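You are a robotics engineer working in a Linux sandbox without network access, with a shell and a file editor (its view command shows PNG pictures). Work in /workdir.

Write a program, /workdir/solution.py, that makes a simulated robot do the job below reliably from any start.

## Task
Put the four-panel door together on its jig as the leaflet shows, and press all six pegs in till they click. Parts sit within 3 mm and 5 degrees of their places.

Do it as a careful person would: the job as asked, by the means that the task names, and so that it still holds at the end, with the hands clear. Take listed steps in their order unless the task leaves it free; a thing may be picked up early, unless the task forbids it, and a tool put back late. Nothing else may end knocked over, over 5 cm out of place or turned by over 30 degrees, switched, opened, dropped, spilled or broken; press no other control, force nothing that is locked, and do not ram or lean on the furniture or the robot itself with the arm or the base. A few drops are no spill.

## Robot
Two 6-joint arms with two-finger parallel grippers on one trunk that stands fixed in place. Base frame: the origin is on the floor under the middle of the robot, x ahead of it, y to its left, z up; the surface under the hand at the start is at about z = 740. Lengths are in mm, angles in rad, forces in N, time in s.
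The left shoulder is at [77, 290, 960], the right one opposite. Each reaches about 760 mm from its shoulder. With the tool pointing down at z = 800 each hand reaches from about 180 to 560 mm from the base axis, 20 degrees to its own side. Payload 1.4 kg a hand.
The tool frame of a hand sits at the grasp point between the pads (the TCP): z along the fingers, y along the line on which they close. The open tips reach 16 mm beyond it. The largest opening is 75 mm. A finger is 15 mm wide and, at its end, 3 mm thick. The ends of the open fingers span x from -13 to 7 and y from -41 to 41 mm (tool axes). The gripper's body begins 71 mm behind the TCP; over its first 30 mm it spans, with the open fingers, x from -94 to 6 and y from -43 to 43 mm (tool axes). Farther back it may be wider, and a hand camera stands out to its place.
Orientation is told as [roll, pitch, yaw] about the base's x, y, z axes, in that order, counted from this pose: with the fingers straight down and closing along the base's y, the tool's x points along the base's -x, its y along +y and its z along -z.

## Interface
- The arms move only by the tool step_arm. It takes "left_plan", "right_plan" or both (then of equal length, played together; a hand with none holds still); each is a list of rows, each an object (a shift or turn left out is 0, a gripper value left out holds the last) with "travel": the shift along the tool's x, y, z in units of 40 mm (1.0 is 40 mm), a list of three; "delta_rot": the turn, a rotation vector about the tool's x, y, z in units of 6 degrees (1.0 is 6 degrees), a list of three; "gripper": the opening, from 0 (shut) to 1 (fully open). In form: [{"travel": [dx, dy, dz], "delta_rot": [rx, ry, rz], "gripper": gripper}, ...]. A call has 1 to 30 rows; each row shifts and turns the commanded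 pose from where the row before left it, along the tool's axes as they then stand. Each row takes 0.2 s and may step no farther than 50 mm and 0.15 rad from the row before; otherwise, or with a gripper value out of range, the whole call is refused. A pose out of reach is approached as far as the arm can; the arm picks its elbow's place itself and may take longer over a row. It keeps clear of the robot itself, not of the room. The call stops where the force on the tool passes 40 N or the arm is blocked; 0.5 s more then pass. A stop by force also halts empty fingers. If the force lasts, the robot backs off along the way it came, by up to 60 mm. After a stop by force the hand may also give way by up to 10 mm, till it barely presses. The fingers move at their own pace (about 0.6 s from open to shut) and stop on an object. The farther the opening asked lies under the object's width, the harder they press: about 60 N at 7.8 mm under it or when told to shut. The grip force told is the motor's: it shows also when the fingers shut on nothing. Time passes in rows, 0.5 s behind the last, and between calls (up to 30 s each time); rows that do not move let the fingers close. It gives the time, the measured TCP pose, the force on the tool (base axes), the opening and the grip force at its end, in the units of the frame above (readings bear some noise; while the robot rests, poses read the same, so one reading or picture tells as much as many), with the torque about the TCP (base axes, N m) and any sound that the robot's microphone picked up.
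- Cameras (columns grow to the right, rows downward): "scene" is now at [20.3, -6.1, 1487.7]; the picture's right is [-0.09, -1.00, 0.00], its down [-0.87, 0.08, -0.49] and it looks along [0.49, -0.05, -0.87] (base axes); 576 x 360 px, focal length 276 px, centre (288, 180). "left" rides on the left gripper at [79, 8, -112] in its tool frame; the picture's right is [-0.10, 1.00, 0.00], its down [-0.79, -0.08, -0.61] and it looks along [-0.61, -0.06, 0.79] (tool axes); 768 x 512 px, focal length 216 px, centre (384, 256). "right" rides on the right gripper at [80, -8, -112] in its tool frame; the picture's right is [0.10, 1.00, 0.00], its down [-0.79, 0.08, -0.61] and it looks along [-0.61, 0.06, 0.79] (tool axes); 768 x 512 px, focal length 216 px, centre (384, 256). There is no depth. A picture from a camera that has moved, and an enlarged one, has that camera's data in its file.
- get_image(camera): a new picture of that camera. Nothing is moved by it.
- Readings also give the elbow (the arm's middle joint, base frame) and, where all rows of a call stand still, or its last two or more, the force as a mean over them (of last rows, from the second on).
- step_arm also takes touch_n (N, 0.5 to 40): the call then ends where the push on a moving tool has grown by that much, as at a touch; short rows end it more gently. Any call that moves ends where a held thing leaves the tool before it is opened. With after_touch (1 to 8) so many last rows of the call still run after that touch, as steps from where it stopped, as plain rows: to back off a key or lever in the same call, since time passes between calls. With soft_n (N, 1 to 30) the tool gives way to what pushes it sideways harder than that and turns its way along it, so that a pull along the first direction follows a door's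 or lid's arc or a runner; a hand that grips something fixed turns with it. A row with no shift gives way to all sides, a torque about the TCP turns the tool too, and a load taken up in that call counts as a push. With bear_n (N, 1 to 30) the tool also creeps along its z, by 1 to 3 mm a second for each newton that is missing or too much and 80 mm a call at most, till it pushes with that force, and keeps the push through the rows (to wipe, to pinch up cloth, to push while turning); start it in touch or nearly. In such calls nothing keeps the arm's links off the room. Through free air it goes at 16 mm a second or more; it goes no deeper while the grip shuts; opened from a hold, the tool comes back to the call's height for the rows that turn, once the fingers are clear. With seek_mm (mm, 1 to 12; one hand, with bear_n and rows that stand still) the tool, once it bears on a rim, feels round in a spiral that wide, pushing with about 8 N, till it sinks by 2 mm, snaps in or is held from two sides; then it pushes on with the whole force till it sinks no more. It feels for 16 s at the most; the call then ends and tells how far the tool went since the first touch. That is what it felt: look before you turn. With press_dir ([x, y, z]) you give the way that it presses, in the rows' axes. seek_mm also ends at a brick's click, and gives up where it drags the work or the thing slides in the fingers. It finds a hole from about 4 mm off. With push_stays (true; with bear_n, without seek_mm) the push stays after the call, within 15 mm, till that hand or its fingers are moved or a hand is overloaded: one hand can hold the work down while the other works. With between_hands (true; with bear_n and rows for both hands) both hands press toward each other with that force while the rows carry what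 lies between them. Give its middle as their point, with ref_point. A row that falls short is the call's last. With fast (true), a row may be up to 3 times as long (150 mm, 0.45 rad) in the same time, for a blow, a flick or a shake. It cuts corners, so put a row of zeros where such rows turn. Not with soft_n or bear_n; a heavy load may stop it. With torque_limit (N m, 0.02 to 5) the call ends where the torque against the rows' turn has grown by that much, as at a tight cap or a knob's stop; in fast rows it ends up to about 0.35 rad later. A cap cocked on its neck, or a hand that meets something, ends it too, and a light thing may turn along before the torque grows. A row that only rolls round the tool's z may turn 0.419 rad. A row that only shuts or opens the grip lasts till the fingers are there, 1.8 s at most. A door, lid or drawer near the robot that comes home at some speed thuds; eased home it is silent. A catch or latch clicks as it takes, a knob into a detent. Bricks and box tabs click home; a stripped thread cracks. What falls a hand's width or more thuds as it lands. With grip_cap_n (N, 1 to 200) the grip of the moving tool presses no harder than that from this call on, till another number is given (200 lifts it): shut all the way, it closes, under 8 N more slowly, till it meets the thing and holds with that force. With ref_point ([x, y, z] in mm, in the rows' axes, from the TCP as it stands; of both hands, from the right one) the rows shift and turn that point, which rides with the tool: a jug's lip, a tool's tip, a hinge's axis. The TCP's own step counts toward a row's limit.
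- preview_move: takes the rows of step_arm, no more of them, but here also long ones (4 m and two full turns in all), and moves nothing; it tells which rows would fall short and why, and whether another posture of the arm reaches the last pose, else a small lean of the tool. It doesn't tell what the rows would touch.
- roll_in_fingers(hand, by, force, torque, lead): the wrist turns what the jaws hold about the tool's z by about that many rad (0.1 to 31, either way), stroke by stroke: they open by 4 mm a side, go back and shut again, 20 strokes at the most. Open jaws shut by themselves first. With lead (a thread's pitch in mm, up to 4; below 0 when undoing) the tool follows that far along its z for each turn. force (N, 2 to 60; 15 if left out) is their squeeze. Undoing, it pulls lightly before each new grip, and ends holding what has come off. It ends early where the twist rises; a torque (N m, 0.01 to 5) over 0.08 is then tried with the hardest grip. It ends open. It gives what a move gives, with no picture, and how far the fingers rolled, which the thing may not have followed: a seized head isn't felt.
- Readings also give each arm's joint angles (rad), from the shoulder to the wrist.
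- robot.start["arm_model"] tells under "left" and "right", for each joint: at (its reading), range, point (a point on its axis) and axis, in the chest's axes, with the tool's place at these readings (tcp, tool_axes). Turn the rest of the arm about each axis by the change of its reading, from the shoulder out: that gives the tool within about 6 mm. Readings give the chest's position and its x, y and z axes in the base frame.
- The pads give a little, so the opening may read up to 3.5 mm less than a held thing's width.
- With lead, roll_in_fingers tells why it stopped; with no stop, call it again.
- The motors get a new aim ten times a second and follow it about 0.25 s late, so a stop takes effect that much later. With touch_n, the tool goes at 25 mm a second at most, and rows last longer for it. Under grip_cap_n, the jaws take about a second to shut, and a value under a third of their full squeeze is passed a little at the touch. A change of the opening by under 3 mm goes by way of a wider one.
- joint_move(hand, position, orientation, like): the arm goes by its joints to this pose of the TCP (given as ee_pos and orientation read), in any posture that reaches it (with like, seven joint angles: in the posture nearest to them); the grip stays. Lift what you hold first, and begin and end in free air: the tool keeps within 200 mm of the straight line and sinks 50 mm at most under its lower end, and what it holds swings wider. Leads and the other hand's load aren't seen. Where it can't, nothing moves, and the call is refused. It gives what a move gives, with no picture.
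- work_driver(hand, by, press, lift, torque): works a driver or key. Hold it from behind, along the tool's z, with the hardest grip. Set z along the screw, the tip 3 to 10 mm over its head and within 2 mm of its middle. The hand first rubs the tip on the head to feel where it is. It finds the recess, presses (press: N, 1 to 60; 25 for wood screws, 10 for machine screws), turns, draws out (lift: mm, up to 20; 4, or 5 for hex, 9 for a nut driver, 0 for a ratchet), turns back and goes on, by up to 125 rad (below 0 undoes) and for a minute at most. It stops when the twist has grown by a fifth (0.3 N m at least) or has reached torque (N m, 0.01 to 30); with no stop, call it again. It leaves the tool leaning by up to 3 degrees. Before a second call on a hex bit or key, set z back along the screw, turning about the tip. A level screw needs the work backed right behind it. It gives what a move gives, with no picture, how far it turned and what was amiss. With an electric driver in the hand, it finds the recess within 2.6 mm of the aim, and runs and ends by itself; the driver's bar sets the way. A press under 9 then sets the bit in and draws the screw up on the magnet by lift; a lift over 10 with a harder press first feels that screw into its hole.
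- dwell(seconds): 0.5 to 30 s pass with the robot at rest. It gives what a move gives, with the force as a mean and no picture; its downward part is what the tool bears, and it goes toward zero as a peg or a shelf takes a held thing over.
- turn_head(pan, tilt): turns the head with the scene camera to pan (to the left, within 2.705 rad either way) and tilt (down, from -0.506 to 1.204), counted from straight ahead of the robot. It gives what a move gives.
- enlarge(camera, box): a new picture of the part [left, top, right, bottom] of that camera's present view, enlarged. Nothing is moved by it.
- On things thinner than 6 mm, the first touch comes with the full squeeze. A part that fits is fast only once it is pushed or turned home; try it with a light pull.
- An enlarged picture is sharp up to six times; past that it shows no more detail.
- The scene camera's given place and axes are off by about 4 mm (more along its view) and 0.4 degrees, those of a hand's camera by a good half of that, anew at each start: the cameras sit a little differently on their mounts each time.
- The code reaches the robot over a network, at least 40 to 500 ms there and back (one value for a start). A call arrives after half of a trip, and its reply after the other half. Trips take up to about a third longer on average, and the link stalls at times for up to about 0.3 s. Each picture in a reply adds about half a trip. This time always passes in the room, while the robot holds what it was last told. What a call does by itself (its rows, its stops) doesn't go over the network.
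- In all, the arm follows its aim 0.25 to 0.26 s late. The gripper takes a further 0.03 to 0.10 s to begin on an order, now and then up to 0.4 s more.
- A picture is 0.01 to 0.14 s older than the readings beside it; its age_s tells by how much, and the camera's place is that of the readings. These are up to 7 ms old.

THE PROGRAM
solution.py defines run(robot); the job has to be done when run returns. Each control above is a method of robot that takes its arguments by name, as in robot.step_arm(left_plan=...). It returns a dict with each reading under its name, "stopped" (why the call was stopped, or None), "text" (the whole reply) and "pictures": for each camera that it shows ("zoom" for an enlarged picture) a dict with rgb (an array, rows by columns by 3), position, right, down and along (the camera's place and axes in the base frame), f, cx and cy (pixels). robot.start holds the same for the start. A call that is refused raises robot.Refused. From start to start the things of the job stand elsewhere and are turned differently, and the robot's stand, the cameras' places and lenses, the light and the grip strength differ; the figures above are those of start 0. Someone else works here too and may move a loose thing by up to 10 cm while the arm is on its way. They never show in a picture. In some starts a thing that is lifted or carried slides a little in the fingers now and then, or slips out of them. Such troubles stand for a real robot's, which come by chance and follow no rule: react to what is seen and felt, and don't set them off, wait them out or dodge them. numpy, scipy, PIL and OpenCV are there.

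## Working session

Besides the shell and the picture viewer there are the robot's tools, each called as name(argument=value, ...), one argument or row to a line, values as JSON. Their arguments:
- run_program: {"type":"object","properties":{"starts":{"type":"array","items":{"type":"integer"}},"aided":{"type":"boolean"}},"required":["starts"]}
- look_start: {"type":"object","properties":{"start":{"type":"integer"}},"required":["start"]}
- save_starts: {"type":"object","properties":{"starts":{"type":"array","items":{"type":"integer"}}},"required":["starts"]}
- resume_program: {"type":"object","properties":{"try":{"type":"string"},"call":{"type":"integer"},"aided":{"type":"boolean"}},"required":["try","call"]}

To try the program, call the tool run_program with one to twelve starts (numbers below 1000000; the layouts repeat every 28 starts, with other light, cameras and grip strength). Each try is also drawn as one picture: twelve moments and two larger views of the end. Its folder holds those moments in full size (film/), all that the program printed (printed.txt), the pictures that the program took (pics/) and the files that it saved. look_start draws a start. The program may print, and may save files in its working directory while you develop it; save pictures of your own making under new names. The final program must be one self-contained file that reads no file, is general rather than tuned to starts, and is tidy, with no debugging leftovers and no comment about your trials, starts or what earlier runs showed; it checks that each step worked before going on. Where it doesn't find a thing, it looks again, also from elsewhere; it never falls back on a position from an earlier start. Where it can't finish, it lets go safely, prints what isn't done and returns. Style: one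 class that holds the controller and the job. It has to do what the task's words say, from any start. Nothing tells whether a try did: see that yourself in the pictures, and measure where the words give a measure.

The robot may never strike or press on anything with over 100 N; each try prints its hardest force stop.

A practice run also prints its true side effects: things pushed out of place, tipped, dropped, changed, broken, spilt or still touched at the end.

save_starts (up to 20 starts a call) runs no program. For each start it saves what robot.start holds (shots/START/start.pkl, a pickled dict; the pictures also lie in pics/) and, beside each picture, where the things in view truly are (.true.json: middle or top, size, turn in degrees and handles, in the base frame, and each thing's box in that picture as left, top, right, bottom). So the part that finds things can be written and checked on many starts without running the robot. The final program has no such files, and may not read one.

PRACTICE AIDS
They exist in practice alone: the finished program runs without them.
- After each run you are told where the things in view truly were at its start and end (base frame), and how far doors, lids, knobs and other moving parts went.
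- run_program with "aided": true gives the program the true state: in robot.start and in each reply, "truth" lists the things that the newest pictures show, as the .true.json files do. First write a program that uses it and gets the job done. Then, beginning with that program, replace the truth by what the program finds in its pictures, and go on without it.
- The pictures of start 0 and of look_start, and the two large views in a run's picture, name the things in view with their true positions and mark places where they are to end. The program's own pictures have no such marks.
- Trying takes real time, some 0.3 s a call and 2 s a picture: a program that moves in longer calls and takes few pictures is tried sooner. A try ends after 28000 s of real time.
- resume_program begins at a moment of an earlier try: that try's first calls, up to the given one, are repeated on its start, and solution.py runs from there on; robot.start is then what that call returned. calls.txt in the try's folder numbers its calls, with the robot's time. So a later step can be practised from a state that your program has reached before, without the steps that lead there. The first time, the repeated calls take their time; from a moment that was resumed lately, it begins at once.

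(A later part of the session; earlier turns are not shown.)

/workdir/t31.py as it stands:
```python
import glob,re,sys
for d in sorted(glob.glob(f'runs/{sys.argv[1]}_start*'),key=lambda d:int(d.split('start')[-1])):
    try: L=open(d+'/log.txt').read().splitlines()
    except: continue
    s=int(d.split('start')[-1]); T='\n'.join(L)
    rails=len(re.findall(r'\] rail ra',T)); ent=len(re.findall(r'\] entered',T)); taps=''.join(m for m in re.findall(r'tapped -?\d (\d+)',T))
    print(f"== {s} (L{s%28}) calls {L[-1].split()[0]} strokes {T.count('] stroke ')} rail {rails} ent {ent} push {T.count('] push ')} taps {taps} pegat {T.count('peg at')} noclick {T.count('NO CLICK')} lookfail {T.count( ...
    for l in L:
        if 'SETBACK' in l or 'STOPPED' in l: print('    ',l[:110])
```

run_program(
  starts=[1013,1019,1012,1014,1016,1018,1020,1021,1023,1028,1029,1033],
)

```text
start 1013: the program ran to its end; ended at 902 s after 546 calls; force stops 0; side effects: none; picture: runs/045_start1013/film.png
truly, at the start (base frame, mm): end rail middle [526.0, 265.0, 749.0], turned 97.0 degrees; lock rail middle [314.0, 350.0, 749.0], turned -14.0 degrees; end rail middle [516.0, 338.0, 749.0], turned -91.0 degrees; short muntin middle [507.0, -246.0, 749.0], turned -30.0 degrees; raised panel middle [489.0, -344.0, 749.0], turned 4.0 degrees; raised panel middle [274.0, -337.0, 749.0], turned -135.0 degrees; short muntin middle [293.0, -110.0, 749.0], turned -60.0 degrees; raised panel middle [523.0, -521.0, 749.0], turned -4.0 degrees; raised panel middle [738.0, -99.0, 749.0], turned 86.0 degrees; loose door stile middle [511.0, 199.0, 749.0], turned 180.0 degrees; walnut peg middle [406.0, -194.0, 761.0], turned -90.0 degrees; walnut peg middle [442.0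, -194.0, 761.0], turned -90.0 degrees; walnut peg middle [478.0, -194.0, 761.0], turned -90.0 degrees; walnut peg middle [514.0, -194.0, 761.0], turned -90.0 degrees; walnut peg middle [550.0, -194.0, 761.0], turned -90.0 degrees; walnut peg middle [586.0, -194.0, 761.0], turned -90.0 degrees
truly, at the end (base frame, mm): end rail middle [500.0, -112.0, 758.0], turned 90.0 degrees; lock rail middle [500.0, 0.0, 758.0], turned -90.0 degrees; end rail middle [500.0, 112.0, 758.0], turned -90.0 degrees; short muntin middle [501.0, -56.0, 758.0], turned 90.0 degrees; raised panel middle [534.0, 56.0, 758.0], turned 90.0 degrees; raised panel middle [469.0, -57.0, 758.0], turned -90.0 degrees; short muntin middle [501.0, 55.0, 758.0], turned -90.0 degrees; raised panel middle [534.0, -56.0, 758.0], turned 90.0 degrees; raised panel middle [468.0, 55.0, 758.0], turned 90.0 degrees; loose door stile middle [428.0, -1.0, 758.0], turned -90.0 degrees; walnut peg middle [565.0, 112.0, 769.0], turned -56.0 degrees; walnut peg middle [435.0, -113.0, 769.0], turned -79.0 degrees; walnut peg middle [435.0, -1.0, 769.0], turned -65.0 degrees; walnut peg middle [435.0, 111.0, 769.0], turned -55.0 degrees; walnut peg middle [565.0, -112.0, 769.0], turned -82.0 degrees; walnut peg middle [565.0, 0.0, 769.0], turned -72.0 degrees
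The door is together and pegged.

start 1019: the program ran to its end; ended at 1984 s after 1101 calls; force stops 0; side effects: pd peg1 is still touched; picture: runs/045_start1019/film.png
truly, at the start (base frame, mm): end rail middle [581.0, 312.0, 749.0], turned -94.0 degrees; lock rail middle [406.0, 501.0, 749.0], turned 61.0 degrees; end rail middle [697.0, 386.0, 749.0], turned -180.0 degrees; short muntin middle [394.0, -241.0, 749.0], turned 43.0 degrees; raised panel middle [506.0, -244.0, 749.0], turned -14.0 degrees; raised panel middle [750.0, -45.0, 749.0], turned -122.0 degrees; short muntin middle [542.0, -343.0, 749.0], turned -168.0 degrees; raised panel middle [322.0, -370.0, 749.0], turned 160.0 degrees; raised panel middle [663.0, -333.0, 749.0], turned -70.0 degrees; loose door stile middle [540.0, 242.0, 749.0], turned -177.0 degrees; walnut peg middle [456.0, -144.0, 761.0], turned -90.0 degrees; walnut peg middle [492.0, -144.0, 761.0], turned -90.0 degrees; walnut peg middle [528.0, -144.0, 761.0], turned -90.0 degrees; walnut peg middle [564.0, -144.0, 761.0], turned -90.0 degrees; walnut peg middle [600.0, -144.0, 761.0], turned -90.0 degrees; walnut peg middle [636.0, -144.0, 761.0], turned -90.0 degrees
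truly, at the end (base frame, mm): end rail middle [550.0, 162.0, 758.0], turned -90.0 degrees; lock rail middle [550.0, 49.0, 758.0], turned 90.0 degrees; end rail middle [550.0, -63.0, 758.0], turned 90.0 degrees; short muntin middle [551.0, -7.0, 758.0], turned 90.0 degrees; raised panel middle [584.0, -7.0, 758.0], turned 90.0 degrees; raised panel middle [518.0, 105.0, 758.0], turned 90.0 degrees; short muntin middle [551.0, 105.0, 758.0], turned 90.0 degrees; raised panel middle [583.0, 105.0, 758.0], turned -90.0 degrees; raised panel middle [518.0, -7.0, 758.0], turned 90.0 degrees; loose door stile middle [477.0, 50.0, 758.0], turned -90.0 degrees; walnut peg middle [615.0, 162.0, 769.0], turned -55.0 degrees; walnut peg middle [615.0, 52.0, 786.0], turned -68.0 degrees; walnut peg middle [528.0, -144.0, 761.0], turned -90.0 degrees; walnut peg middle [564.0, -144.0, 761.0], turned -90.0 degrees; walnut peg middle [600.0, -144.0, 761.0], turned -90.0 degrees; walnut peg middle [636.0, -144.0, 761.0], turned -90.0 degrees
Setback: the panel slipped out of the right hand
Setback: the panel isn't where it was
Setback: the stile slipped out of the right hand
Setback: the stile slipped out of the right hand
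Setback: the stile slipped out of the right hand
Setback: the stile slipped out of the right hand
Setback: the stile slipped out of the right hand
OVER BUDGET

start 1012: the program ran to its end; ended at 1130 s after 639 calls; force stops 0; side effects: none; picture: runs/045_start1012/film.png
truly, at the start (base frame, mm): end rail middle [505.0, 265.0, 749.0], turned -89.0 degrees; lock rail middle [480.0, 437.0, 749.0], turned -107.0 degrees; end rail middle [442.0, 348.0, 749.0], turned -97.0 degrees; short muntin middle [564.0, -362.0, 749.0], turned -111.0 degrees; raised panel middle [459.0, -348.0, 749.0], turned 35.0 degrees; raised panel middle [642.0, -237.0, 749.0], turned 86.0 degrees; short muntin middle [486.0, -265.0, 749.0], turned 10.0 degrees; raised panel middle [454.0, -515.0, 749.0], turned 27.0 degrees; raised panel middle [664.0, -490.0, 749.0], turned 90.0 degrees; loose door stile middle [511.0, 211.0, 749.0], turned 179.0 degrees; walnut peg middle [406.0, -194.0, 761.0], turned -90.0 degrees; walnut peg middle [442.0, -194.0, 761.0], turned -90.0 degrees; walnut peg middle [478.0, -194.0, 761.0], turned -90.0 degrees; walnut peg middle [514.0, -194.0, 761.0], turned -90.0 degrees; walnut peg middle [550.0, -194.0, 761.0], turned -90.0 degrees; walnut peg middle [586.0, -194.0, 761.0], turned -90.0 degrees
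truly, at the end (base frame, mm): end rail middle [500.0, 111.0, 758.0], turned -90.0 degrees; lock rail middle [500.0, -1.0, 758.0], turned -90.0 degrees; end rail middle [500.0, -113.0, 758.0], turned 90.0 degrees; short muntin middle [501.0, 55.0, 758.0], turned -90.0 degrees; raised panel middle [533.0, 56.0, 758.0], turned 90.0 degrees; raised panel middle [468.0, 55.0, 758.0], turned 91.0 degrees; short muntin middle [501.0, -57.0, 758.0], turned 90.0 degrees; raised panel middle [534.0, -56.0, 758.0], turned 90.0 degrees; raised panel middle [469.0, -57.0, 758.0], turned -90.0 degrees; loose door stile middle [428.0, -1.0, 758.0], turned -90.0 degrees; walnut peg middle [565.0, 112.0, 769.0], turned -57.0 degrees; walnut peg middle [435.0, -113.0, 769.0], turned -79.0 degrees; walnut peg middle [435.0, -1.0, 769.0], turned -65.0 degrees; walnut peg middle [435.0, 111.0, 769.0], turned -55.0 degrees; walnut peg middle [565.0, -112.0, 769.0], turned -84.0 degrees; walnut peg middle [565.0, 0.0, 769.0], turned -72.0 degrees
Setback: the rail isn't where it was
Setback: the stile slipped out of the left hand
The door is together and pegged.

start 1014: the program ran to its end; ended at 865 s after 491 calls; force stops 0; side effects: none; picture: runs/045_start1014/film.png
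truly, at the start (base frame, mm): end rail middle [505.0, 265.0, 749.0], turned -89.0 degrees; lock rail middle [524.0, 438.0, 749.0], turned -134.0 degrees; end rail middle [476.0, 336.0, 749.0], turned 88.0 degrees; short muntin middle [311.0, -164.0, 749.0], turned 117.0 degrees; raised panel middle [384.0, -324.0, 749.0], turned -21.0 degrees; raised panel middle [501.0, -329.0, 749.0], turned -10.0 degrees; short muntin middle [505.0, -263.0, 749.0], turned -180.0 degrees; raised panel middle [436.0, -475.0, 749.0], turned 48.0 degrees; raised panel middle [562.0, -454.0, 749.0], turned -143.0 degrees; loose door stile middle [432.0, 208.0, 749.0], turned -180.0 degrees; walnut peg middle [406.0, -194.0, 761.0], turned -90.0 degrees; walnut peg middle [442.0, -194.0, 761.0], turned -90.0 degrees; walnut peg middle [478.0, -194.0, 761.0], turned -90.0 degrees; walnut peg middle [514.0, -194.0, 761.0], turned -90.0 degrees; walnut peg middle [550.0, -194.0, 761.0], turned -90.0 degrees; walnut peg middle [586.0, -194.0, 761.0], turned -90.0 degrees
truly, at the end (base frame, mm): end rail middle [500.0, 112.0, 758.0], turned -90.0 degrees; lock rail middle [500.0, 0.0, 758.0], turned -90.0 degrees; end rail middle [500.0, -112.0, 758.0], turned 90.0 degrees; short muntin middle [501.0, 55.0, 758.0], turned 90.0 degrees; raised panel middle [534.0, -56.0, 758.0], turned 90.0 degrees; raised panel middle [534.0, 56.0, 758.0], turned 90.0 degrees; short muntin middle [501.0, -57.0, 758.0], turned -90.0 degrees; raised panel middle [469.0, -57.0, 758.0], turned 90.0 degrees; raised panel middle [469.0, 55.0, 758.0], turned -90.0 degrees; loose door stile middle [428.0, -1.0, 758.0], turned -90.0 degrees; walnut peg middle [435.0, -113.0, 769.0], turned -80.0 degrees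; walnut peg middle [435.0, -1.0, 769.0], turned -66.0 degrees; walnut peg middle [435.0, 111.0, 769.0], turned -56.0 degrees; walnut peg middle [565.0, -112.0, 769.0], turned -83.0 degrees; walnut peg middle [565.0, 0.0, 769.0], turned -72.0 degrees; walnut peg middle [565.0, 112.0, 769.0], turned -75.0 degrees
The door is together and pegged.

start 1016: the program ran to its end; ended at 982 s after 540 calls; force stops 0; side effects: none; picture: runs/045_start1016/film.png
truly, at the start (base frame, mm): end rail middle [499.0, 371.0, 749.0], turned -87.0 degrees; lock rail middle [332.0, 586.0, 749.0], turned 135.0 degrees; end rail middle [449.0, 455.0, 749.0], turned -84.0 degrees; short muntin middle [598.0, -324.0, 749.0], turned 37.0 degrees; raised panel middle [216.0, -12.0, 749.0], turned 62.0 degrees; raised panel middle [601.0, -239.0, 749.0], turned -178.0 degrees; short muntin middle [466.0, -177.0, 749.0], turned 170.0 degrees; raised panel middle [324.0, -264.0, 749.0], turned -97.0 degrees; raised panel middle [465.0, -387.0, 749.0], turned -138.0 degrees; loose door stile middle [482.0, 302.0, 749.0], turned 180.0 degrees; walnut peg middle [406.0, -94.0, 761.0], turned -90.0 degrees; walnut peg middle [442.0, -94.0, 761.0], turned -90.0 degrees; walnut peg middle [478.0, -94.0, 761.0], turned -90.0 degrees; walnut peg middle [514.0, -94.0, 761.0], turned -90.0 degrees; walnut peg middle [550.0, -94.0, 761.0], turned -90.0 degrees; walnut peg middle [586.0, -94.0, 761.0], turned -90.0 degrees
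truly, at the end (base frame, mm): end rail middle [500.0, -12.0, 758.0], turned 90.0 degrees; lock rail middle [500.0, 100.0, 758.0], turned 90.0 degrees; end rail middle [500.0, 212.0, 758.0], turned -90.0 degrees; short muntin middle [500.0, 155.0, 758.0], turned 90.0 degrees; raised panel middle [467.0, 155.0, 758.0], turned 90.0 degrees; raised panel middle [468.0, 43.0, 758.0], turned -90.0 degrees; short muntin middle [501.0, 43.0, 758.0], turned -90.0 degrees; raised panel middle [533.0, 155.0, 758.0], turned -90.0 degrees; raised panel middle [533.0, 43.0, 758.0], turned -90.0 degrees; loose door stile middle [428.0, 100.0, 758.0], turned -90.0 degrees; walnut peg middle [565.0, 212.0, 769.0], turned -51.0 degrees; walnut peg middle [565.0, 100.0, 769.0], turned -66.0 degrees; walnut peg middle [434.0, -12.0, 769.0], turned -78.0 degrees; walnut peg middle [435.0, 100.0, 769.0], turned -68.0 degrees; walnut peg middle [435.0, 212.0, 769.0], turned -56.0 degrees; walnut peg middle [565.0, -12.0, 769.0], turned -80.0 degrees
The door is together and pegged.

start 1018: the program ran to its end; ended at 963 s after 665 calls; force stops 0; side effects: none; picture: runs/045_start1018/film.png
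truly, at the start (base frame, mm): end rail middle [563.0, 532.0, 749.0], turned 14.0 degrees; lock rail middle [441.0, 553.0, 749.0], turned -19.0 degrees; end rail middle [483.0, 382.0, 749.0], turned -105.0 degrees; short muntin middle [362.0, -404.0, 749.0], turned -166.0 degrees; raised panel middle [311.0, -303.0, 749.0], turned -103.0 degrees; raised panel middle [609.0, -272.0, 749.0], turned -19.0 degrees; short muntin middle [602.0, -190.0, 749.0], turned -172.0 degrees; raised panel middle [322.0, -71.0, 749.0], turned -108.0 degrees; raised panel middle [476.0, -263.0, 749.0], turned -27.0 degrees; loose door stile middle [455.0, 255.0, 749.0], turned -175.0 degrees; walnut peg middle [406.0, -144.0, 761.0], turned -90.0 degrees; walnut peg middle [442.0, -144.0, 761.0], turned -90.0 degrees; walnut peg middle [478.0, -144.0, 761.0], turned -90.0 degrees; walnut peg middle [514.0, -144.0, 761.0], turned -90.0 degrees; walnut peg middle [550.0, -144.0, 761.0], turned -90.0 degrees; door jig middle [497.0, 50.0, 756.0], turned -90.0 degrees
truly, at the end (base frame, mm): end rail middle [500.0, -63.0, 758.0], turned 90.0 degrees; lock rail middle [500.0, 49.0, 758.0], turned -90.0 degrees; end rail middle [500.0, 161.0, 758.0], turned -90.0 degrees; short muntin middle [501.0, -7.0, 758.0], turned -90.0 degrees; raised panel middle [469.0, -7.0, 758.0], turned -90.0 degrees; raised panel middle [468.0, 105.0, 758.0], turned 91.0 degrees; short muntin middle [501.0, 105.0, 758.0], turned -90.0 degrees; raised panel middle [533.0, 105.0, 758.0], turned -90.0 degrees; raised panel middle [534.0, -6.0, 758.0], turned 90.0 degrees; loose door stile middle [428.0, 49.0, 758.0], turned -90.0 degrees; walnut peg middle [565.0, 162.0, 769.0], turned -55.0 degrees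; walnut peg middle [435.0, -63.0, 769.0], turned -79.0 degrees; walnut peg middle [435.0, 49.0, 769.0], turned -66.0 degrees; walnut peg middle [435.0, 161.0, 769.0], turned -56.0 degrees; walnut peg middle [565.0, -62.0, 769.0], turned -83.0 degrees; walnut peg middle [565.0, 50.0, 769.0], turned -69.0 degrees
Setback: the rail slipped out of the left hand
Setback: the rail slipped out of the left hand
Setback: the rail slipped out of the left hand
The door is together and pegged.

start 1020: the program ran to its end; ended at 924 s after 544 calls; force stops 0; side effects: none; picture: runs/045_start1020/film.png
truly, at the start (base frame, mm): end rail middle [492.0, 270.0, 749.0], turned -92.0 degrees; lock rail middle [502.0, 482.0, 749.0], turned 94.0 degrees; end rail middle [491.0, 355.0, 749.0], turned -90.0 degrees; short muntin middle [243.0, -201.0, 749.0], turned 41.0 degrees; raised panel middle [438.0, -296.0, 749.0], turned -59.0 degrees; raised panel middle [595.0, -308.0, 749.0], turned -145.0 degrees; short muntin middle [321.0, -362.0, 749.0], turned -145.0 degrees; raised panel middle [445.0, -398.0, 749.0], turned 5.0 degrees; raised panel middle [589.0, -473.0, 749.0], turned -27.0 degrees; loose door stile middle [496.0, 210.0, 749.0], turned 180.0 degrees; walnut peg middle [406.0, -194.0, 761.0], turned -90.0 degrees; walnut peg middle [442.0, -194.0, 761.0], turned -90.0 degrees; walnut peg middle [478.0, -194.0, 761.0], turned -90.0 degrees; walnut peg middle [514.0, -194.0, 761.0], turned -90.0 degrees; walnut peg middle [550.0, -194.0, 761.0], turned -90.0 degrees; walnut peg middle [586.0, -194.0, 761.0], turned -90.0 degrees
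truly, at the end (base frame, mm): end rail middle [500.0, -113.0, 758.0], turned 90.0 degrees; lock rail middle [500.0, -1.0, 758.0], turned 90.0 degrees; end rail middle [500.0, 112.0, 758.0], turned -90.0 degrees; short muntin middle [501.0, 55.0, 758.0], turned 90.0 degrees; raised panel middle [534.0, 56.0, 758.0], turned 90.0 degrees; raised panel middle [469.0, -57.0, 758.0], turned -90.0 degrees; short muntin middle [501.0, -57.0, 758.0], turned -90.0 degrees; raised panel middle [534.0, -56.0, 758.0], turned 90.0 degrees; raised panel middle [469.0, 55.0, 758.0], turned 90.0 degrees; loose door stile middle [428.0, 0.0, 758.0], turned -90.0 degrees; walnut peg middle [434.0, -112.0, 769.0], turned -80.0 degrees; walnut peg middle [435.0, 0.0, 769.0], turned -67.0 degrees; walnut peg middle [435.0, 112.0, 769.0], turned -57.0 degrees; walnut peg middle [565.0, -112.0, 769.0], turned -83.0 degrees; walnut peg middle [565.0, 0.0, 769.0], turned -72.0 degrees; walnut peg middle [565.0, 112.0, 769.0], turned -74.0 degrees
Setback: the rail isn't where it was
Setback: the panel slipped out of the right hand
The door is together and pegged.

start 1021: the program crashed; ended at 771 s after 416 calls; force stops 0; side effects: pd stile is still touched; picture: runs/045_start1021/film.png
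truly, at the start (base frame, mm): end rail middle [504.0, 212.0, 749.0], turned 90.0 degrees; lock rail middle [416.0, 345.0, 749.0], turned 161.0 degrees; end rail middle [580.0, 278.0, 749.0], turned -100.0 degrees; short muntin middle [322.0, -140.0, 749.0], turned 26.0 degrees; raised panel middle [584.0, -365.0, 749.0], turned 85.0 degrees; raised panel middle [721.0, -553.0, 749.0], turned 14.0 degrees; short muntin middle [299.0, -250.0, 749.0], turned -144.0 degrees; raised panel middle [461.0, -506.0, 749.0], turned 59.0 degrees; raised panel middle [575.0, -472.0, 749.0], turned 17.0 degrees; loose door stile middle [535.0, 146.0, 749.0], turned 174.0 degrees; walnut peg middle [456.0, -244.0, 761.0], turned -90.0 degrees; walnut peg middle [492.0, -244.0, 761.0], turned -90.0 degrees; walnut peg middle [528.0, -244.0, 761.0], turned -90.0 degrees; door jig middle [547.0, -50.0, 756.0], turned -90.0 degrees
truly, at the end (base frame, mm): end rail middle [550.0, -162.0, 758.0], turned 90.0 degrees; lock rail middle [550.0, -48.0, 758.0], turned 88.0 degrees; end rail middle [549.0, 67.0, 758.0], turned -94.0 degrees; short muntin middle [551.0, -105.0, 758.0], turned 90.0 degrees; raised panel middle [519.0, -104.0, 758.0], turned 90.0 degrees; raised panel middle [658.0, -621.0, 749.0], turned -51.0 degrees; short muntin middle [551.0, 8.0, 758.0], turned -91.0 degrees; raised panel middle [584.0, -106.0, 758.0], turned -90.0 degrees; raised panel middle [583.0, 7.0, 758.0], turned 89.0 degrees; loose door stile middle [369.0, -602.0, 880.0], turned 167.0 degrees; walnut peg middle [456.0, -244.0, 761.0], turned -90.0 degrees; walnut peg middle [492.0, -244.0, 761.0], turned -90.0 degrees; walnut peg middle [528.0, -244.0, 761.0], turned -90.0 degrees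; walnut peg middle [564.0, -244.0, 761.0], turned -90.0 degrees; walnut peg middle [600.0, -244.0, 761.0], turned -90.0 degrees; walnut peg middle [636.0, -244.0, 761.0], turned -90.0 degrees
Setback: the muntin slipped out of the right hand
Traceback (most recent call last):
  File "solution.py", line 2195, in run
    try: c.run()
         ~~~~~^^
  File "solution.py", line 2085, in run
    self.assemble()
    ~~~~~~~~~~~~~^^
  File "solution.py", line 2068, in assemble
    self.persist(self.add_part, stage)
    ~~~~~~~~~~~~^^^^^^^^^^^^^^^^^^^^^^
  File "solution.py", line 2188, in persist
    r=_persist(self,step,*a)
  File "solution.py", line 2013, in persist
    return step(*arguments)
  File "solution.py", line 2051, in add_part
    arm, slot = self.bring(kind, lambda part: self.slot_costs(part, slots))
                ~~~~~~~~~~^^^^^^^^^^^^^^^^^^^^^^^^^^^^^^^^^^^^^^^^^^^^^^^^^
  File "solution.py", line 1360, in bring
    self.fetch(min(far, key=lambda part: part.pose[0, 3]))
    ~~~~~~~~~~^^^^^^^^^^^^^^^^^^^^^^^^^^^^^^^^^^^^^^^^^^^^
  File "solution.py", line 1843, in fetch
    through, expected = self.stroke(arm, part, stroke.poses, stroke.heading), stroke.goal
                        ~~~~~~~~~~~^^^^^^^^^^^^^^^^^^^^^^^^^^^^^^^^^^^^^^^^^
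  File "solution.py", line 1800, in stroke
    self.look(arm)
    ~~~~~~~~~^^^^^
  File "solution.py", line 2154, in look
    g=arm.grasp if arm.held else None; r=_look(self,arm,*a,**k)
                                         ~~~~~^^^^^^^^^^^^^^^^^
  File "solution.py", line 847, in look
    camera = self.aim_roughly(pictures[0], camera, scene, [t for t in near if not t.rides], tool[:3, 3], span)
  File "solution.py", line 451, in aim_roughly
    edges = self.expected_edges(picture, camera, things, tracked)
  File "solution.py", line 385, in expected_edges
    rows = np.vstack(rows)
ValueError: need at least one array to concatenate

start 1023: the program ran to its end; ended at 901 s after 597 calls; force stops 0; side effects: none; picture: runs/045_start1023/film.png
truly, at the start (base frame, mm): end rail middle [447.0, 287.0, 749.0], turned -86.0 degrees; lock rail middle [581.0, 463.0, 749.0], turned -60.0 degrees; end rail middle [301.0, 370.0, 749.0], turned 108.0 degrees; short muntin middle [651.0, -297.0, 749.0], turned 87.0 degrees; raised panel middle [530.0, -349.0, 749.0], turned 161.0 degrees; raised panel middle [408.0, -510.0, 749.0], turned 11.0 degrees; short muntin middle [503.0, -272.0, 749.0], turned -1.0 degrees; raised panel middle [304.0, -337.0, 749.0], turned -157.0 degrees; raised panel middle [567.0, -467.0, 749.0], turned -53.0 degrees; loose door stile middle [550.0, 200.0, 749.0], turned 176.0 degrees; walnut peg middle [406.0, -194.0, 761.0], turned -90.0 degrees; walnut peg middle [442.0, -194.0, 761.0], turned -90.0 degrees; walnut peg middle [478.0, -194.0, 761.0], turned -90.0 degrees; walnut peg middle [514.0, -194.0, 761.0], turned -90.0 degrees; walnut peg middle [550.0, -194.0, 761.0], turned -90.0 degrees; door jig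 middle [497.0, 0.0, 756.0], turned -90.0 degrees
truly, at the end (base frame, mm): end rail middle [500.0, 112.0, 758.0], turned -90.0 degrees; lock rail middle [500.0, 0.0, 758.0], turned -90.0 degrees; end rail middle [499.0, -112.0, 758.0], turned 90.0 degrees; short muntin middle [501.0, 55.0, 758.0], turned 90.0 degrees; raised panel middle [533.0, 55.0, 758.0], turned -90.0 degrees; raised panel middle [534.0, -57.0, 758.0], turned 90.0 degrees; short muntin middle [501.0, -57.0, 758.0], turned 90.0 degrees; raised panel middle [468.0, 55.0, 758.0], turned -90.0 degrees; raised panel middle [469.0, -57.0, 758.0], turned 90.0 degrees; loose door stile middle [427.0, 0.0, 758.0], turned -90.0 degrees; walnut peg middle [565.0, 112.0, 769.0], turned -60.0 degrees; walnut peg middle [434.0, -112.0, 769.0], turned -80.0 degrees; walnut peg middle [434.0, 0.0, 769.0], turned -66.0 degrees; walnut peg middle [435.0, 112.0, 769.0], turned -57.0 degrees; walnut peg middle [565.0, -112.0, 769.0], turned -82.0 degrees; walnut peg middle [565.0, 0.0, 769.0], turned -71.0 degrees
The door is together and pegged.

start 1028: the program ran to its end; ended at 850 s after 514 calls; force stops 0; side effects: none; picture: runs/045_start1028/film.png
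truly, at the start (base frame, mm): end rail middle [498.0, 310.0, 749.0], turned -93.0 degrees; lock rail middle [286.0, 440.0, 749.0], turned -35.0 degrees; end rail middle [579.0, 470.0, 749.0], turned -166.0 degrees; short muntin middle [273.0, -115.0, 749.0], turned -17.0 degrees; raised panel middle [293.0, 53.0, 749.0], turned 77.0 degrees; raised panel middle [570.0, -295.0, 749.0], turned -61.0 degrees; short muntin middle [295.0, -294.0, 749.0], turned 136.0 degrees; raised panel middle [419.0, -429.0, 749.0], turned 107.0 degrees; raised panel middle [450.0, -306.0, 749.0], turned 65.0 degrees; loose door stile middle [523.0, 253.0, 749.0], turned -180.0 degrees; walnut peg middle [406.0, -144.0, 761.0], turned -90.0 degrees; walnut peg middle [442.0, -144.0, 761.0], turned -90.0 degrees; walnut peg middle [478.0, -144.0, 761.0], turned -90.0 degrees; walnut peg middle [514.0, -144.0, 761.0], turned -90.0 degrees; walnut peg middle [550.0, -144.0, 761.0], turned -90.0 degrees; walnut peg middle [586.0, -144.0, 761.0], turned -90.0 degrees
truly, at the end (base frame, mm): end rail middle [500.0, 161.0, 758.0], turned -90.0 degrees; lock rail middle [500.0, 49.0, 758.0], turned -90.0 degrees; end rail middle [500.0, -63.0, 758.0], turned 90.0 degrees; short muntin middle [501.0, 105.0, 758.0], turned -90.0 degrees; raised panel middle [534.0, 106.0, 758.0], turned 90.0 degrees; raised panel middle [468.0, 105.0, 758.0], turned 90.0 degrees; short muntin middle [501.0, -6.0, 758.0], turned -90.0 degrees; raised panel middle [533.0, -6.0, 758.0], turned -90.0 degrees; raised panel middle [468.0, -7.0, 758.0], turned 90.0 degrees; loose door stile middle [428.0, 49.0, 758.0], turned -90.0 degrees; walnut peg middle [565.0, 162.0, 769.0], turned -54.0 degrees;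 walnut peg middle [435.0, -63.0, 769.0], turned -79.0 degrees; walnut peg middle [435.0, 49.0, 769.0], turned -66.0 degrees; walnut peg middle [435.0, 161.0, 769.0], turned -59.0 degrees; walnut peg middle [565.0, -62.0, 769.0], turned -80.0 degrees; walnut peg middle [565.0, 50.0, 769.0], turned -72.0 degrees
The door is together and pegged.

start 1029: the program ran to its end; ended at 1091 s after 673 calls; force stops 0; side effects: none; picture: runs/045_start1029/film.png
truly, at the start (base frame, mm): end rail middle [550.0, 161.0, 749.0], turned -95.0 degrees; lock rail middle [555.0, 317.0, 749.0], turned -61.0 degrees; end rail middle [505.0, 231.0, 749.0], turned -90.0 degrees; short muntin middle [270.0, -293.0, 749.0], turned 91.0 degrees; raised panel middle [469.0, -387.0, 749.0], turned -159.0 degrees; raised panel middle [433.0, -652.0, 749.0], turned 145.0 degrees; short muntin middle [593.0, -383.0, 749.0], turned 88.0 degrees; raised panel middle [424.0, -540.0, 749.0], turned 15.0 degrees; raised panel middle [598.0, -517.0, 749.0], turned 172.0 degrees; loose door stile middle [511.0, 99.0, 749.0], turned 180.0 degrees; walnut peg middle [406.0, -294.0, 761.0], turned -90.0 degrees; walnut peg middle [442.0, -294.0, 761.0], turned -90.0 degrees; walnut peg middle [478.0, -294.0, 761.0], turned -90.0 degrees; walnut peg middle [514.0, -294.0, 761.0], turned -90.0 degrees; walnut peg middle [550.0, -294.0, 761.0], turned -90.0 degrees; door jig middle [496.0, -100.0, 756.0], turned -90.0 degrees
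truly, at the end (base frame, mm): end rail middle [500.0, -213.0, 758.0], turned 90.0 degrees; lock rail middle [500.0, -101.0, 758.0], turned -90.0 degrees; end rail middle [500.0, 11.0, 758.0], turned -90.0 degrees; short muntin middle [500.0, -157.0, 758.0], turned 91.0 degrees; raised panel middle [533.0, -157.0, 758.0], turned -90.0 degrees; raised panel middle [533.0, -45.0, 758.0], turned -90.0 degrees; short muntin middle [501.0, -45.0, 758.0], turned -90.0 degrees; raised panel middle [468.0, -45.0, 758.0], turned 90.0 degrees; raised panel middle [467.0, -157.0, 758.0], turned -90.0 degrees; loose door stile middle [428.0, -101.0, 758.0], turned -90.0 degrees; walnut peg middle [435.0, -212.0, 769.0], turned -77.0 degrees; walnut peg middle [435.0, -100.0, 769.0], turned -62.0 degrees; walnut peg middle [434.0, 12.0, 769.0], turned -50.0 degrees; walnut peg middle [565.0, -100.0, 769.0], turned -69.0 degrees; walnut peg middle [565.0, 12.0, 769.0], turned -59.0 degrees
truly, parts that move: right pull-out support slides from 0 (shut) to 260 (open) mm: 0 at the start, 0 to 0 on the way, 0 at the end
Setback: the rail slipped out of the right hand
Setback: the rail slipped out of the left hand
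Setback: the panel slipped out of the right hand
Setback: the muntin slipped out of the left hand
The door is together and pegged.

start 1033: the program ran to its end; ended at 994 s after 573 calls; force stops 0; side effects: none; picture: runs/045_start1033/film.png
truly, at the start (base frame, mm): end rail middle [536.0, 253.0, 749.0], turned -89.0 degrees; lock rail middle [543.0, 458.0, 749.0], turned -165.0 degrees; end rail middle [368.0, 284.0, 749.0], turned -61.0 degrees; short muntin middle [619.0, -380.0, 749.0], turned 178.0 degrees; raised panel middle [275.0, -196.0, 749.0], turned -66.0 degrees; raised panel middle [529.0, -296.0, 749.0], turned 147.0 degrees; short muntin middle [637.0, -291.0, 749.0], turned 74.0 degrees; raised panel middle [433.0, -423.0, 749.0], turned -8.0 degrees; raised panel middle [609.0, -513.0, 749.0], turned -26.0 degrees; loose door stile middle [485.0, 183.0, 749.0], turned 180.0 degrees; walnut peg middle [406.0, -194.0, 761.0], turned -90.0 degrees; walnut peg middle [442.0, -194.0, 761.0], turned -90.0 degrees; walnut peg middle [478.0, -194.0, 761.0], turned -90.0 degrees; walnut peg middle [514.0, -194.0, 761.0], turned -90.0 degrees; walnut peg middle [550.0, -194.0, 761.0], turned -90.0 degrees; walnut peg middle [586.0, -194.0, 761.0], turned -90.0 degrees
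truly, at the end (base frame, mm): end rail middle [500.0, 112.0, 758.0], turned -90.0 degrees; lock rail middle [500.0, 0.0, 758.0], turned 90.0 degrees; end rail middle [500.0, -112.0, 758.0], turned 90.0 degrees; short muntin middle [501.0, 56.0, 758.0], turned -90.0 degrees; raised panel middle [468.0, 56.0, 758.0], turned -90.0 degrees; raised panel middle [534.0, 56.0, 758.0], turned -90.0 degrees; short muntin middle [501.0, -56.0, 758.0], turned 90.0 degrees; raised panel middle [534.0, -56.0, 758.0], turned 90.0 degrees; raised panel middle [469.0, -56.0, 758.0], turned 90.0 degrees; loose door stile middle [428.0, 0.0, 758.0], turned -90.0 degrees; walnut peg middle [435.0, -112.0, 769.0], turned -80.0 degrees; walnut peg middle [435.0, 0.0, 769.0], turned -67.0 degrees; walnut peg middle [435.0, 112.0, 769.0], turned -56.0 degrees; walnut peg middle [565.0, -112.0, 769.0], turned -83.0 degrees; walnut peg middle [565.0, 0.0, 769.0], turned -72.0 degrees; walnut peg middle [565.0, 112.0, 769.0], turned -76.0 degrees
Setback: the rail isn't where it was
The door is together and pegged.
```

```bash
cd /workdir; python3 t31.py 045; awk '/===== panel/{c++} c>=4' runs/045_start1021/log.txt | grep -v "cpu\|checkpoint" | cut -c1-200 | tail -60
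```

```text
== 1012 (L4) calls [638] strokes 5 rail 3 ent 6 push 11 taps 00 pegat 8 noclick 1 lookfail 0 slid 0
     [57] SETBACK the rail isn't where it was
     [374] STOPPED stopped in row 9 (left hand): the held thing left the tool; the commanded pose is now the measur
     [374] SETBACK the stile slipped out of the left hand
== 1013 (L5) calls [545] strokes 6 rail 3 ent 6 push 9 taps 000 pegat 7 noclick 0 lookfail 0 slid 0
== 1014 (L6) calls [490] strokes 0 rail 3 ent 6 push 10 taps 0100 pegat 7 noclick 0 lookfail 0 slid 0
== 1016 (L8) calls [539] strokes 0 rail 3 ent 6 push 11 taps 010 pegat 6 noclick 0 lookfail 0 slid 0
== 1018 (L10) calls [664] strokes 0 rail 3 ent 7 push 12 taps 010 pegat 7 noclick 0 lookfail 1 slid 0
     [81] STOPPED stopped in row 8 (left hand): the held thing left the tool; the commanded pose is now the measure
     [81] SETBACK the rail slipped out of the left hand
     [108] STOPPED stopped in row 26 (left hand): the held thing left the tool; the commanded pose is now the measu
     [108] SETBACK the rail slipped out of the left hand
     [174] STOPPED stopped in row 29 (left hand): the held thing left the tool; the commanded pose is now the measu
     [174] SETBACK the rail slipped out of the left hand
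== 1019 (L11) calls [1101] strokes 49 rail 3 ent 6 push 10 taps 00 pegat 1 noclick 0 lookfail 4 slid 0
     [148] STOPPED stopped in row 8 (right hand): the held thing left the tool; the commanded pose is now the measu
     [148] SETBACK the panel slipped out of the right hand
     [192] SETBACK the panel isn't where it was
     [470] STOPPED stopped in row 9 (right hand): the held thing left the tool; the commanded pose is now the measu
     [470] SETBACK the stile slipped out of the right hand
     [547] STOPPED stopped in row 14 (right hand): the held thing left the tool; the commanded pose is now the meas
     [547] SETBACK the stile slipped out of the right hand
     [575] STOPPED stopped in row 7 (right hand): the held thing left the tool; the commanded pose is now the measu
     [575] SETBACK the stile slipped out of the right hand
     [654] STOPPED stopped in row 1 (right hand): the held thing left the tool; the commanded pose is now the measu
     [654] SETBACK the stile slipped out of the right hand
     [1001] STOPPED stopped in row 30 (right hand): the held thing left the tool; the commanded pose is now the mea
     [1001] SETBACK the stile slipped out of the right hand
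== 1020 (L12) calls [543] strokes 0 rail 3 ent 6 push 10 taps 00 pegat 7 noclick 0 lookfail 1 slid 0
     [59] SETBACK the rail isn't where it was
     [248] STOPPED stopped in row 9 (right hand): the held thing left the tool; the commanded pose is now the measu
     [248] SETBACK the panel slipped out of the right hand
== 1021 (L13) calls [414] strokes 9 rail 3 ent 7 push 6 taps  pegat 0 noclick 0 lookfail 0 slid 0
     [190] STOPPED stopped in row 14 (right hand): the held thing left the tool; the commanded pose is now the meas
     [190] SETBACK the muntin slipped out of the right hand
== 1023 (L15) calls [596] strokes 2 rail 3 ent 6 push 10 taps 000 pegat 10 noclick 1 lookfail 0 slid 0
     [391] STOPPED stopped in row 2 (left hand): the arm was blocked (hand on something outside); the commanded pos
== 1028 (L20) calls [513] strokes 2 rail 3 ent 6 push 11 taps 0100 pegat 7 noclick 0 lookfail 0 slid 0
== 1029 (L21) calls [672] strokes 0 rail 3 ent 7 push 12 taps 00 pegat 9 noclick 0 lookfail 0 slid 0
     [78] STOPPED stopped in row 8 (right hand): the held thing left the tool; the commanded pose is now the measur
     [78] SETBACK the rail slipped out of the right hand
     [105] STOPPED stopped in row 21 (left hand): the held thing left the tool; the commanded pose is now the measu
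     [105] SETBACK the rail slipped out of the left hand
     [202] STOPPED stopped in row 9 (right hand): the held thing left the tool; the commanded pose is now the measu
     [202] SETBACK the panel slipped out of the right hand
     [314] STOPPED stopped in row 9 (left hand): the held thing left the tool; the commanded pose is now the measur
     [314] SETBACK the muntin slipped out of the left hand
== 1033 (L25) calls [572] strokes 2 rail 3 ent 6 push 11 taps 000 pegat 6 noclick 0 lookfail 0 slid 0
     [80] SETBACK the rail isn't where it was
[314] ===== panel
[314] stroke 2.1 [ 757.7 -603.8  677.2 -514.7] 6 0 1.28
[314] chart right True 2.6
[314] route None 6.470394447109511 right [536.  151.2] [  -0.  -110.    19.3] [ 0.   0.7 -0.7] False
[316] look right ok [-5.9 -0.6 -3.7] [-0.2 -0.2  0.2] ji:261/410 ra:79/85 ra:46/69 pa:39/44 mu:0/17 mu:43/45 st:115/150 pa:26/85
[318] look right ok [-1.3  1.4 -0.3] [0.1 0.  0.1] ji:94/176 ra:35/49 ra:39/63 mu:21/24 st:64/73 pa:2/50
[324] look right ok [-0.5  0.6 -0.1] [ 0.1 -0.4 -0. ] ji:46/82 ra:19/25 st:23/23 pa:8/32
[334] found pa(116.3 -503.8 0.0 | 0.0 0.0 104.0) 0.93 106 106
[334] stroked [ 725.1 -546.4] 104 [0. 0.] 0
[334] stroke 2.9 [ 748.8 -487.3  766.2 -528.8] -13 0 1.04
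[336] look right ok [-0.8  1.   1.8] [ 0.1 -0.3  0.1] ra:117/118 pe:47/47 pe:44/46 pe:45/45 pe:42/45 pe:43/45 st*:22/22
[338] look right ok [-0.7 -0.2  1.2] [0.  0.1 0.1] ji:136/192 ra:80/81 pe:12/19 pe:37/47 pe:39/45 pe:42/45 pe:43/45 ra:18/18 st*:22/22 pa:46/50
[339] lowered [ 0.8  0.8  0.   0.  -0.1  0.1]
[340] pushed [ 1.5  5.6 -1.4  0.5 -0.4  0.6]
[350] found pa(117.7 -519.6 0.0 | 0.0 0.0 78.3) 0.93 104 106
[350] stroked [ 728. -563.] 79 [2.1 1.9] 3
[350] stroke 2.6 [ 811.8 -535.9  742.3 -564.1] -32 0 1.0
[352] look right ok [0.1 0.7 0.4] [0.  0.1 0.2] ji:195/210 ra:49/58 pe:50/50 pe:42/49 pe:42/47 pe:45/47 pe:44/46 ra:45/45 mu:13/15 st*:22/22
[354] look right ok [-0.2 -0.6  1.1] [ 0. -0.  0.] ra:37/37 pe:36/49 st*:22/22 pa:59/76
[355] lowered [-0.9  1.5  0.1  0.1 -0.2  0.3]
[356] pushed [ 2.   2.3 -0.2  0.3 -0.6  0.5]
[366] found pa(98.1 -544.2 0.0 | 0.0 0.0 58.7) 0.92 79 79
[366] stroked [ 708.4 -587.7] 59 [38.3 -2.7] -16
[366] stroke 2.7 [ 798.2 -580.5  756.5 -597.4] -32 1 1.07
[368] look right ok [-0.  -0.1  0.8] [ 0.   0.1 -0. ] ji:172/193 ra:84/85 pe:22/38 pe:43/49 pe:47/49 pe:38/47 pe:41/47 ra:24/32 st*:22/22 pa:48/48
[370] look right ok [-0.  -0.2  0.1] [-0. -0.  0.] ra:20/20 st*:20/22 pa:64/67
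[371] lowered [ 1.7  0.  -0.  -0.1 -0.3  0.2]
[372] pushed [ 4.5  2.  -0.6  0.2 -1.1  0.7]
[382] found pa(81.8 -555.3 0.0 | 0.0 0.0 45.4) 0.92 106 108
[382] stroked [ 692.1 -598.8] 46 [ 9.9 -5.8] 1
[382] stroke 2.6 [ 749.9 -581.5  705.  -584.1] -51 0 1.0
[384] look right ok [0.4 0.1 0.5] [0.  0.3 0.1] ji:130/148 ra:51/67 pe:32/33 pe:49/49 pe:45/49 pe:45/47 pe:47/47 ra:19/19 st*:23/23
[386] look right ok [-0.1  0.4  0.3] [ 0.  -0.   0.1] ra:22/22 st*:23/23 pa:50/51
[387] lowered [ 1.   0.6  0.6 -0.1 -0.3 -0.2]
[388] pushed [ 4.3  2.   1.   0.2 -0.6  0.3]
[398] found pa(61.6 -565.9 0.0 | 0.0 0.0 53.4) 0.92 81 81
[398] stroked [ 671.9 -609.4] 54 [10.8 -5.5] 5
[398] stroke 2.0 [ 757.3 -611.1  712.4 -613.6] -51 0 1.16
[400] look right ok [ 0.8  0.  -0.2] [-0.   0.1  0.1] ji:109/114 ra:61/62 pe:28/31 pe:41/49 pe:47/49 pe:47/47 st*:23/23
[402] look right ok [-0.2  0.  -0.1] [ 0.  0. -0.] st*:23/23 pa:52/65
[403] lowered [-0.3  0.6 -0.4 -0.3  0.   0.1]
[404] pushed [ 2.5  1.7  1.2  0.2 -0.6  0.1]
[414] found pa(52.5 -572.5 0.0 | 0.0 0.0 39.5) 0.92 107 108
[414] stroked [ 662.9 -616.1] 40 [21.8 -8.3] -9
[414] stroke 2.6 [ 629.7 -654.3  648.4 -637.7] -13 1 1.06
```

```bash
cd /workdir && awk '/===== panel/{c++} c>=4' runs/045_start1019/log.txt | grep -v "cpu\|checkpoint\|look\|found\|lowered" | cut -c1-150 | head -130
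```

```text
[355] ===== panel
[355] stroke 11.7 [806.9   7.4 782.  -30. ] -34 1 1.22
[355] chart left True 12.2
[355] stroke 6.3 [741.3  39.  776.6 -27.2] 28 3 2.88
[355] chart right True 6.8
[355] route None 10.215548129267365 left [539.6 245.1] [ 0.   0.  20.7] [ 0.   0.3 -1. ] (array([340.,   0.]), np.float64(3.141592653589793))
[372] route None 5.882214795934033 right [338.    2.3] [  0.  110.   19.3] [-0.  -0.7 -0.7] False
[389] stroked [751.3 -41.1] 148 [0. 0.] 0
[389] stroke 6.3 [741.3  39.  776.6 -27.2] 28 3 2.89
[395] pushed [-2.5  5.5  0.2  0.4  0.1  0.7]
[405] stroked [768.6 -77.1] 113 [15.  11.3] -3
[405] stroke 6.9 [807.6   3.9 804.1 -20.9] 28 0 1.49
[411] pushed [-1.3  6.1  1.8  0.6 -0.1  0.8]
[421] stroked [767.2 -77.4] 113 [0.8 7.3] 4
[421] stroke 6.3 [835.5  -0.9 801.5 -67.8] 9 0 3.11
[427] pushed [-0.6  6.9  0.8  0.9 -0.1  0.9]
[437] stroked [ 766.6 -115.3] 100 [30.4 -0.6] 0
[437] stroke 8.5 [ 766.1 -168.2  772.  -123.6] 28 0 1.21
[443] pushed [ 1.  -3.1  1.4 -0.2 -0.1 -0.6]
[453] stroked [773.2 -83.2] 93 [ 0.2 -3. ] -3
[453] stroke 8.4 [ 770.7 -136.2  766.7 -111.5] 9 3 1.37
[459] pushed [ 2.5 -2.8 -1.2  0.  -0.4 -0.6]
[469] stroked [774.4 -66.3] 86 [1.2 1.5] -1
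[469] stroke 8.3 [ 774.2 -117.2  777.5  -92.4] 28 3 1.47
[470] STOPPED stopped in row 9 (right hand): the held thing left the tool; the commanded pose is now the measured one
[470] SOUND heard: thud | stopped in row 9 (right hand): the held thing left the tool; the commanded pose is now the measured one thud
[470] lost st(-112.8 -477.5 114.4 | 9.6 -1.7 103.9)
[470] SETBACK the stile slipped out of the right hand
[481] stroke 15.4 [769.  -15.  743.5 -52. ] -35 3 2.79
[481] chart left True 15.9
[481] stroke 7.3 [794.7  -1.3 772.6 -40.5] 7 1 1.61
[481] chart right True 7.8
[481] route None 5.882214795934033 right [ 432.8 -487.3] [  0.  110.   19.3] [-0.  -0.7 -0.7] False
[498] stroked [774.4 -66.3] 86 [0. 0.] 0
[498] stroke 7.3 [794.7  -1.3 772.6 -40.5] 7 1 1.61
[504] pushed [-4.   4.4 -0.2  0.6 -0.3  0.4]
[514] stroked [772.8 -83.4] 100 [5.1 2.9] 0
[514] stroke 6.9 [788.2 -27.1 775.9 -48.9] 7 1 1.43
[520] pushed [-1.6  3.4  1.5  0.4  0.1  0.5]
[530] stroked [772.9 -94.4] 96 [6.1 1.4] -5
[530] stroke 7.7 [ 774.3 -147.4  743.7 -114.3] 7 4 1.63
[536] pushed [-2.6 -2.3  1.1 -0.5 -0.2 -0.3]
[546] stroked [772.1 -82.7] 77 [ 8.5 -6.9] 6
[546] stroke 7.8 [838.6 -18.7 801.8 -84. ] 7 0 3.32
[547] STOPPED stopped in row 14 (right hand): the held thing left the tool; the commanded pose is now the measured one
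[547] lost st(-64.4 -403.7 122.8 | 13.6 -4.1 96.6)
[547] SETBACK the stile slipped out of the right hand
[558] stroke 16.6 [758.  -28.7 743.4 -71.2] -55 1 2.73
[558] chart left True 17.1
[558] stroke 8.2 [ 771.9 -136.2  794.5  -97.2] 6 2 1.52
[558] chart right True 8.7
[558] route None 5.882214795934033 right [ 483.9 -420.2] [  0.  110.   19.3] [-0.  -0.7 -0.7] False
[574] stroked [772.1 -82.7] 77 [0. 0.] 0
[574] stroke 8.2 [ 771.9 -136.2  794.5  -97.2] 6 2 1.52
[575] STOPPED stopped in row 7 (right hand): the held thing left the tool; the commanded pose is now the measured one
[575] lost st(-167.2 -514.5 105.5 | 6.2 -2.8 95.6)
[575] SETBACK the stile slipped out of the right hand
[586] stroke 16.6 [758.  -28.7 743.4 -71.2] -55 1 2.73
[586] chart left True 17.1
[586] stroke 8.2 [ 771.9 -136.2  794.5  -97.2] 6 2 1.52
[586] chart right True 8.7
[586] route None 5.9284771339689435 right [ 404.1 -486.7] [  0.  110.   19.3] [-0.  -0.7 -0.7] False
[605] stroked [772.1 -82.7] 77 [0. 0.] 0
[605] stroke 8.2 [ 771.9 -136.2  794.5  -97.2] 6 2 1.52
[611] pushed [ 6.  -1.1  5.4  0.1 -1.6 -0.9]
[621] stroked [775.9 -61.3] 95 [-4.7 -7.4] -2
[621] stroke 6.9 [791.9  -6.  769.  -44.8] 6 1 1.61
[627] pushed [ 6.1  7.2  4.1  1.3 -1.7  0.6]
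[637] stroked [770.8 -88.2] 97 [9.3 2.9] -4
[637] stroke 7.0 [760.9 -36.2 748.2 -57.7] 6 3 1.57
[643] pushed [ 8.4  7.   3.7  1.2 -2.2  0.7]
[653] stroked [772.7 -99.1] 107 [ 4.7 -1.5] -1
[653] stroke 8.4 [819.4 -32.8 806.7 -54.3] 6 0 1.46
[654] STOPPED stopped in row 1 (right hand): the held thing left the tool; the commanded pose is now the measured one
[654] lost st(-198.3 -542.5 83.9 | 0.2 0.8 95.7)
[654] SETBACK the stile slipped out of the right hand
[665] stroke 13.9 [833.9 -42.4 813.7 -57.1] -18 0 2.23
[665] chart left True 14.4
[665] stroke 8.5 [ 765.  -156.5  755.2 -133.6] 23 3 1.24
[665] chart right True 9.0
[665] route None 5.925823206208726 right [ 406.1 -487.9] [  0.  110.   19.3] [-0.  -0.7 -0.7] False
[683] stroked [772.7 -99.1] 107 [0. 0.] 0
[683] stroke 8.5 [ 765.  -156.5  755.2 -133.6] 23 3 1.24
[689] pushed [ 4.2 -3.5 -0.2 -0.  -0.6 -0.3]
[699] stroked [773.6 -90.8] 96 [ 0.9 -2.5] 1
[699] stroke 8.2 [ 773.8 -145.2  744.7 -110.9] 4 4 1.61
[705] pushed [ 5.4 -3.2 -1.7 -0.3 -0.8 -0.7]
[715] stroked [773.4 -75.5] 74 [ 8.5 -3.1] 4
[715] stroke 8.6 [ 780.6 -132.6  771.4 -109.4] -15 1 1.43
[721] pushed [11.1 -2.9  8.1 -0.  -2.5 -0.8]
[731] stroked [773.6 -63. ] 75 [ 4.5 -0.9] 3
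[731] stroke 8.6 [ 786.7 -118.1  802.8  -44.8] 23 2 1.51
[737] pushed [ 5.8 -4.6  7.2  0.1 -1.3 -0.9]
[747] stroked [760.9 -18.5] 117 [-9.3 -7.8] 1
[747] stroke 7.5 [804.6 -61.2 783.1 -48.4] 23 2 1.45
[753] pushed [10.9 -1.8  3.1  0.5 -2.5 -0.6]
[763] stroked [757.8 -12. ] 113 [4.  0.6] 1
[763] stroke 8.1 [770.6 -77.2 768.8 -52.3] 4 2 1.26
[769] pushed [ 8.3 -2.9  5.5 -0.1 -1.6 -1. ]
[779] stroked [758.   -5.5] 107 [-1.5 -1.9] -1
[779] stroke 8.3 [777.7  64.2 787.6  41.2] 23 1 1.61
[785] pushed [ 6.   8.4  3.4  1.6 -1.9  0.8]
[795] stroked [757.4  -9.6] 103 [-1.8  4.8] 2
[801] stroke 11.6 [754.7  36.1 735.6 -36.4] -50 2 1.56
[801] chart left True 12.1
[801] stroke 7.6 [800.3 -53.5 802.7 -28.6] 30 1 1.17
[801] chart right True 10.1
[801] stroke 8.5 [754.7  36.1 735.6 -36.4] -50 2 1.56
[801] chart left True 9.0
[801] route None 5.882214795934033 left [341.8   6.5] [  -0.  -110.    19.3] [ 0.   0.7 -0.7] False
[819] stroked [757.4  -9.6] 103 [0. 0.] 0
[819] stroke 8.5 [754.7  36.1 735.6 -36.4] -50 2 1.57
[825] pushed [ 2.1  1.1  1.3 -0.  -0.1 -0.2]
[835] stroked [774.2 -43.8] 138 [15.3 13.6] 3
[835] stroke 7.4 [808.2  23.7 784.8 -14.7] -31 1 1.06
[841] pushed [ 1.8  3.   0.5  0.4 -0.3  0.5]
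[851] stroked [765.1 -75.7] 152 [-1.7 -0.6] 2
[851] stroke 5.9 [819.4 -24.7 780.4 -88.8] -31 1 2.89
[857] pushed [ 3.4  3.   1.1  0.2 -0.2  0.7]
[867] stroked [ 730.6 -132.3] 149 [ 2.8 -4.2] 3
[867] stroke 6.0 [771.4 -74.4 773.2 -99.3] -31 1 1.43
[873] pushed [ 2.1  2.1  4.9  0.  -0.2  0.2]
[883] stroked [ 724.8 -143.2] 143 [-3.7  1.4] -2
[883] stroke 5.5 [ 781.   -90.8  757.6 -129.2] -31 1 1.64
[889] stroke 29.5 [ 683.1 -186.5  685.6 -161.6] -6 6 1.43
[889] chart right False 29.5
[889] stroke 7.4 [ 777.7  -94.7  761.3 -113.6] -41 1 2.6
[889] chart left True 7.9
[889] stroke 1.9 [ 775.1  -47.6  743.4 -163.4] 21 3 1.55
[889] chart right True 4.4
```

```bash
cd /workdir && ls runs/045_start1019/m*.jpg | head -30 | tr '\n' ' '; python3 -c "
import cv2,glob
fs=sorted(glob.glob('runs/045_start1019/m*.jpg'))
f=[x for x in fs if int(x[-8:-4])>=436][0]
im=cv2.imread(f); print(f,im.shape)
cv2.imwrite('view.png',cv2.resize(im,None,fx=2,fy=2,interpolation=cv2.INTER_CUBIC))"
```

```text
runs/045_start1019/m0018.jpg runs/045_start1019/m0094.jpg runs/045_start1019/m0110.jpg runs/045_start1019/m0159.jpg runs/045_start1019/m0203.jpg runs/045_start1019/m0327.jpg runs/045_start1019/m0389.jpg runs/045_start1019/m0405.jpg runs/045_start1019/m0421.jpg runs/045_start1019/m0437.jpg runs/045_start1019/m0453.jpg runs/045_start1019/m0469.jpg runs/045_start1019/m0481.jpg runs/045_start1019/m0498.jpg runs/045_start1019/m0514.jpg runs/045_start1019/m0530.jpg runs/045_start1019/m0546.jpg runs/045_start1019/m0558.jpg runs/045_start1019/m0574.jpg runs/045_start1019/m0586.jpg runs/045_start1019/m0605.jpg runs/045_start1019/m0621.jpg runs/045_start1019/m0637.jpg runs/045_start1019/m0653.jpg runs/045_start1019/m0665.jpg runs/045_start1019/m0683.jpg runs/045_start1019/m0699.jpg runs/045_start1019/m0715.jpg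 runs/045_start1019/m0731.jpg runs/045_start1019/m0747.jpg runs/045_start1019/m0437.jpg (320, 656, 3)
```

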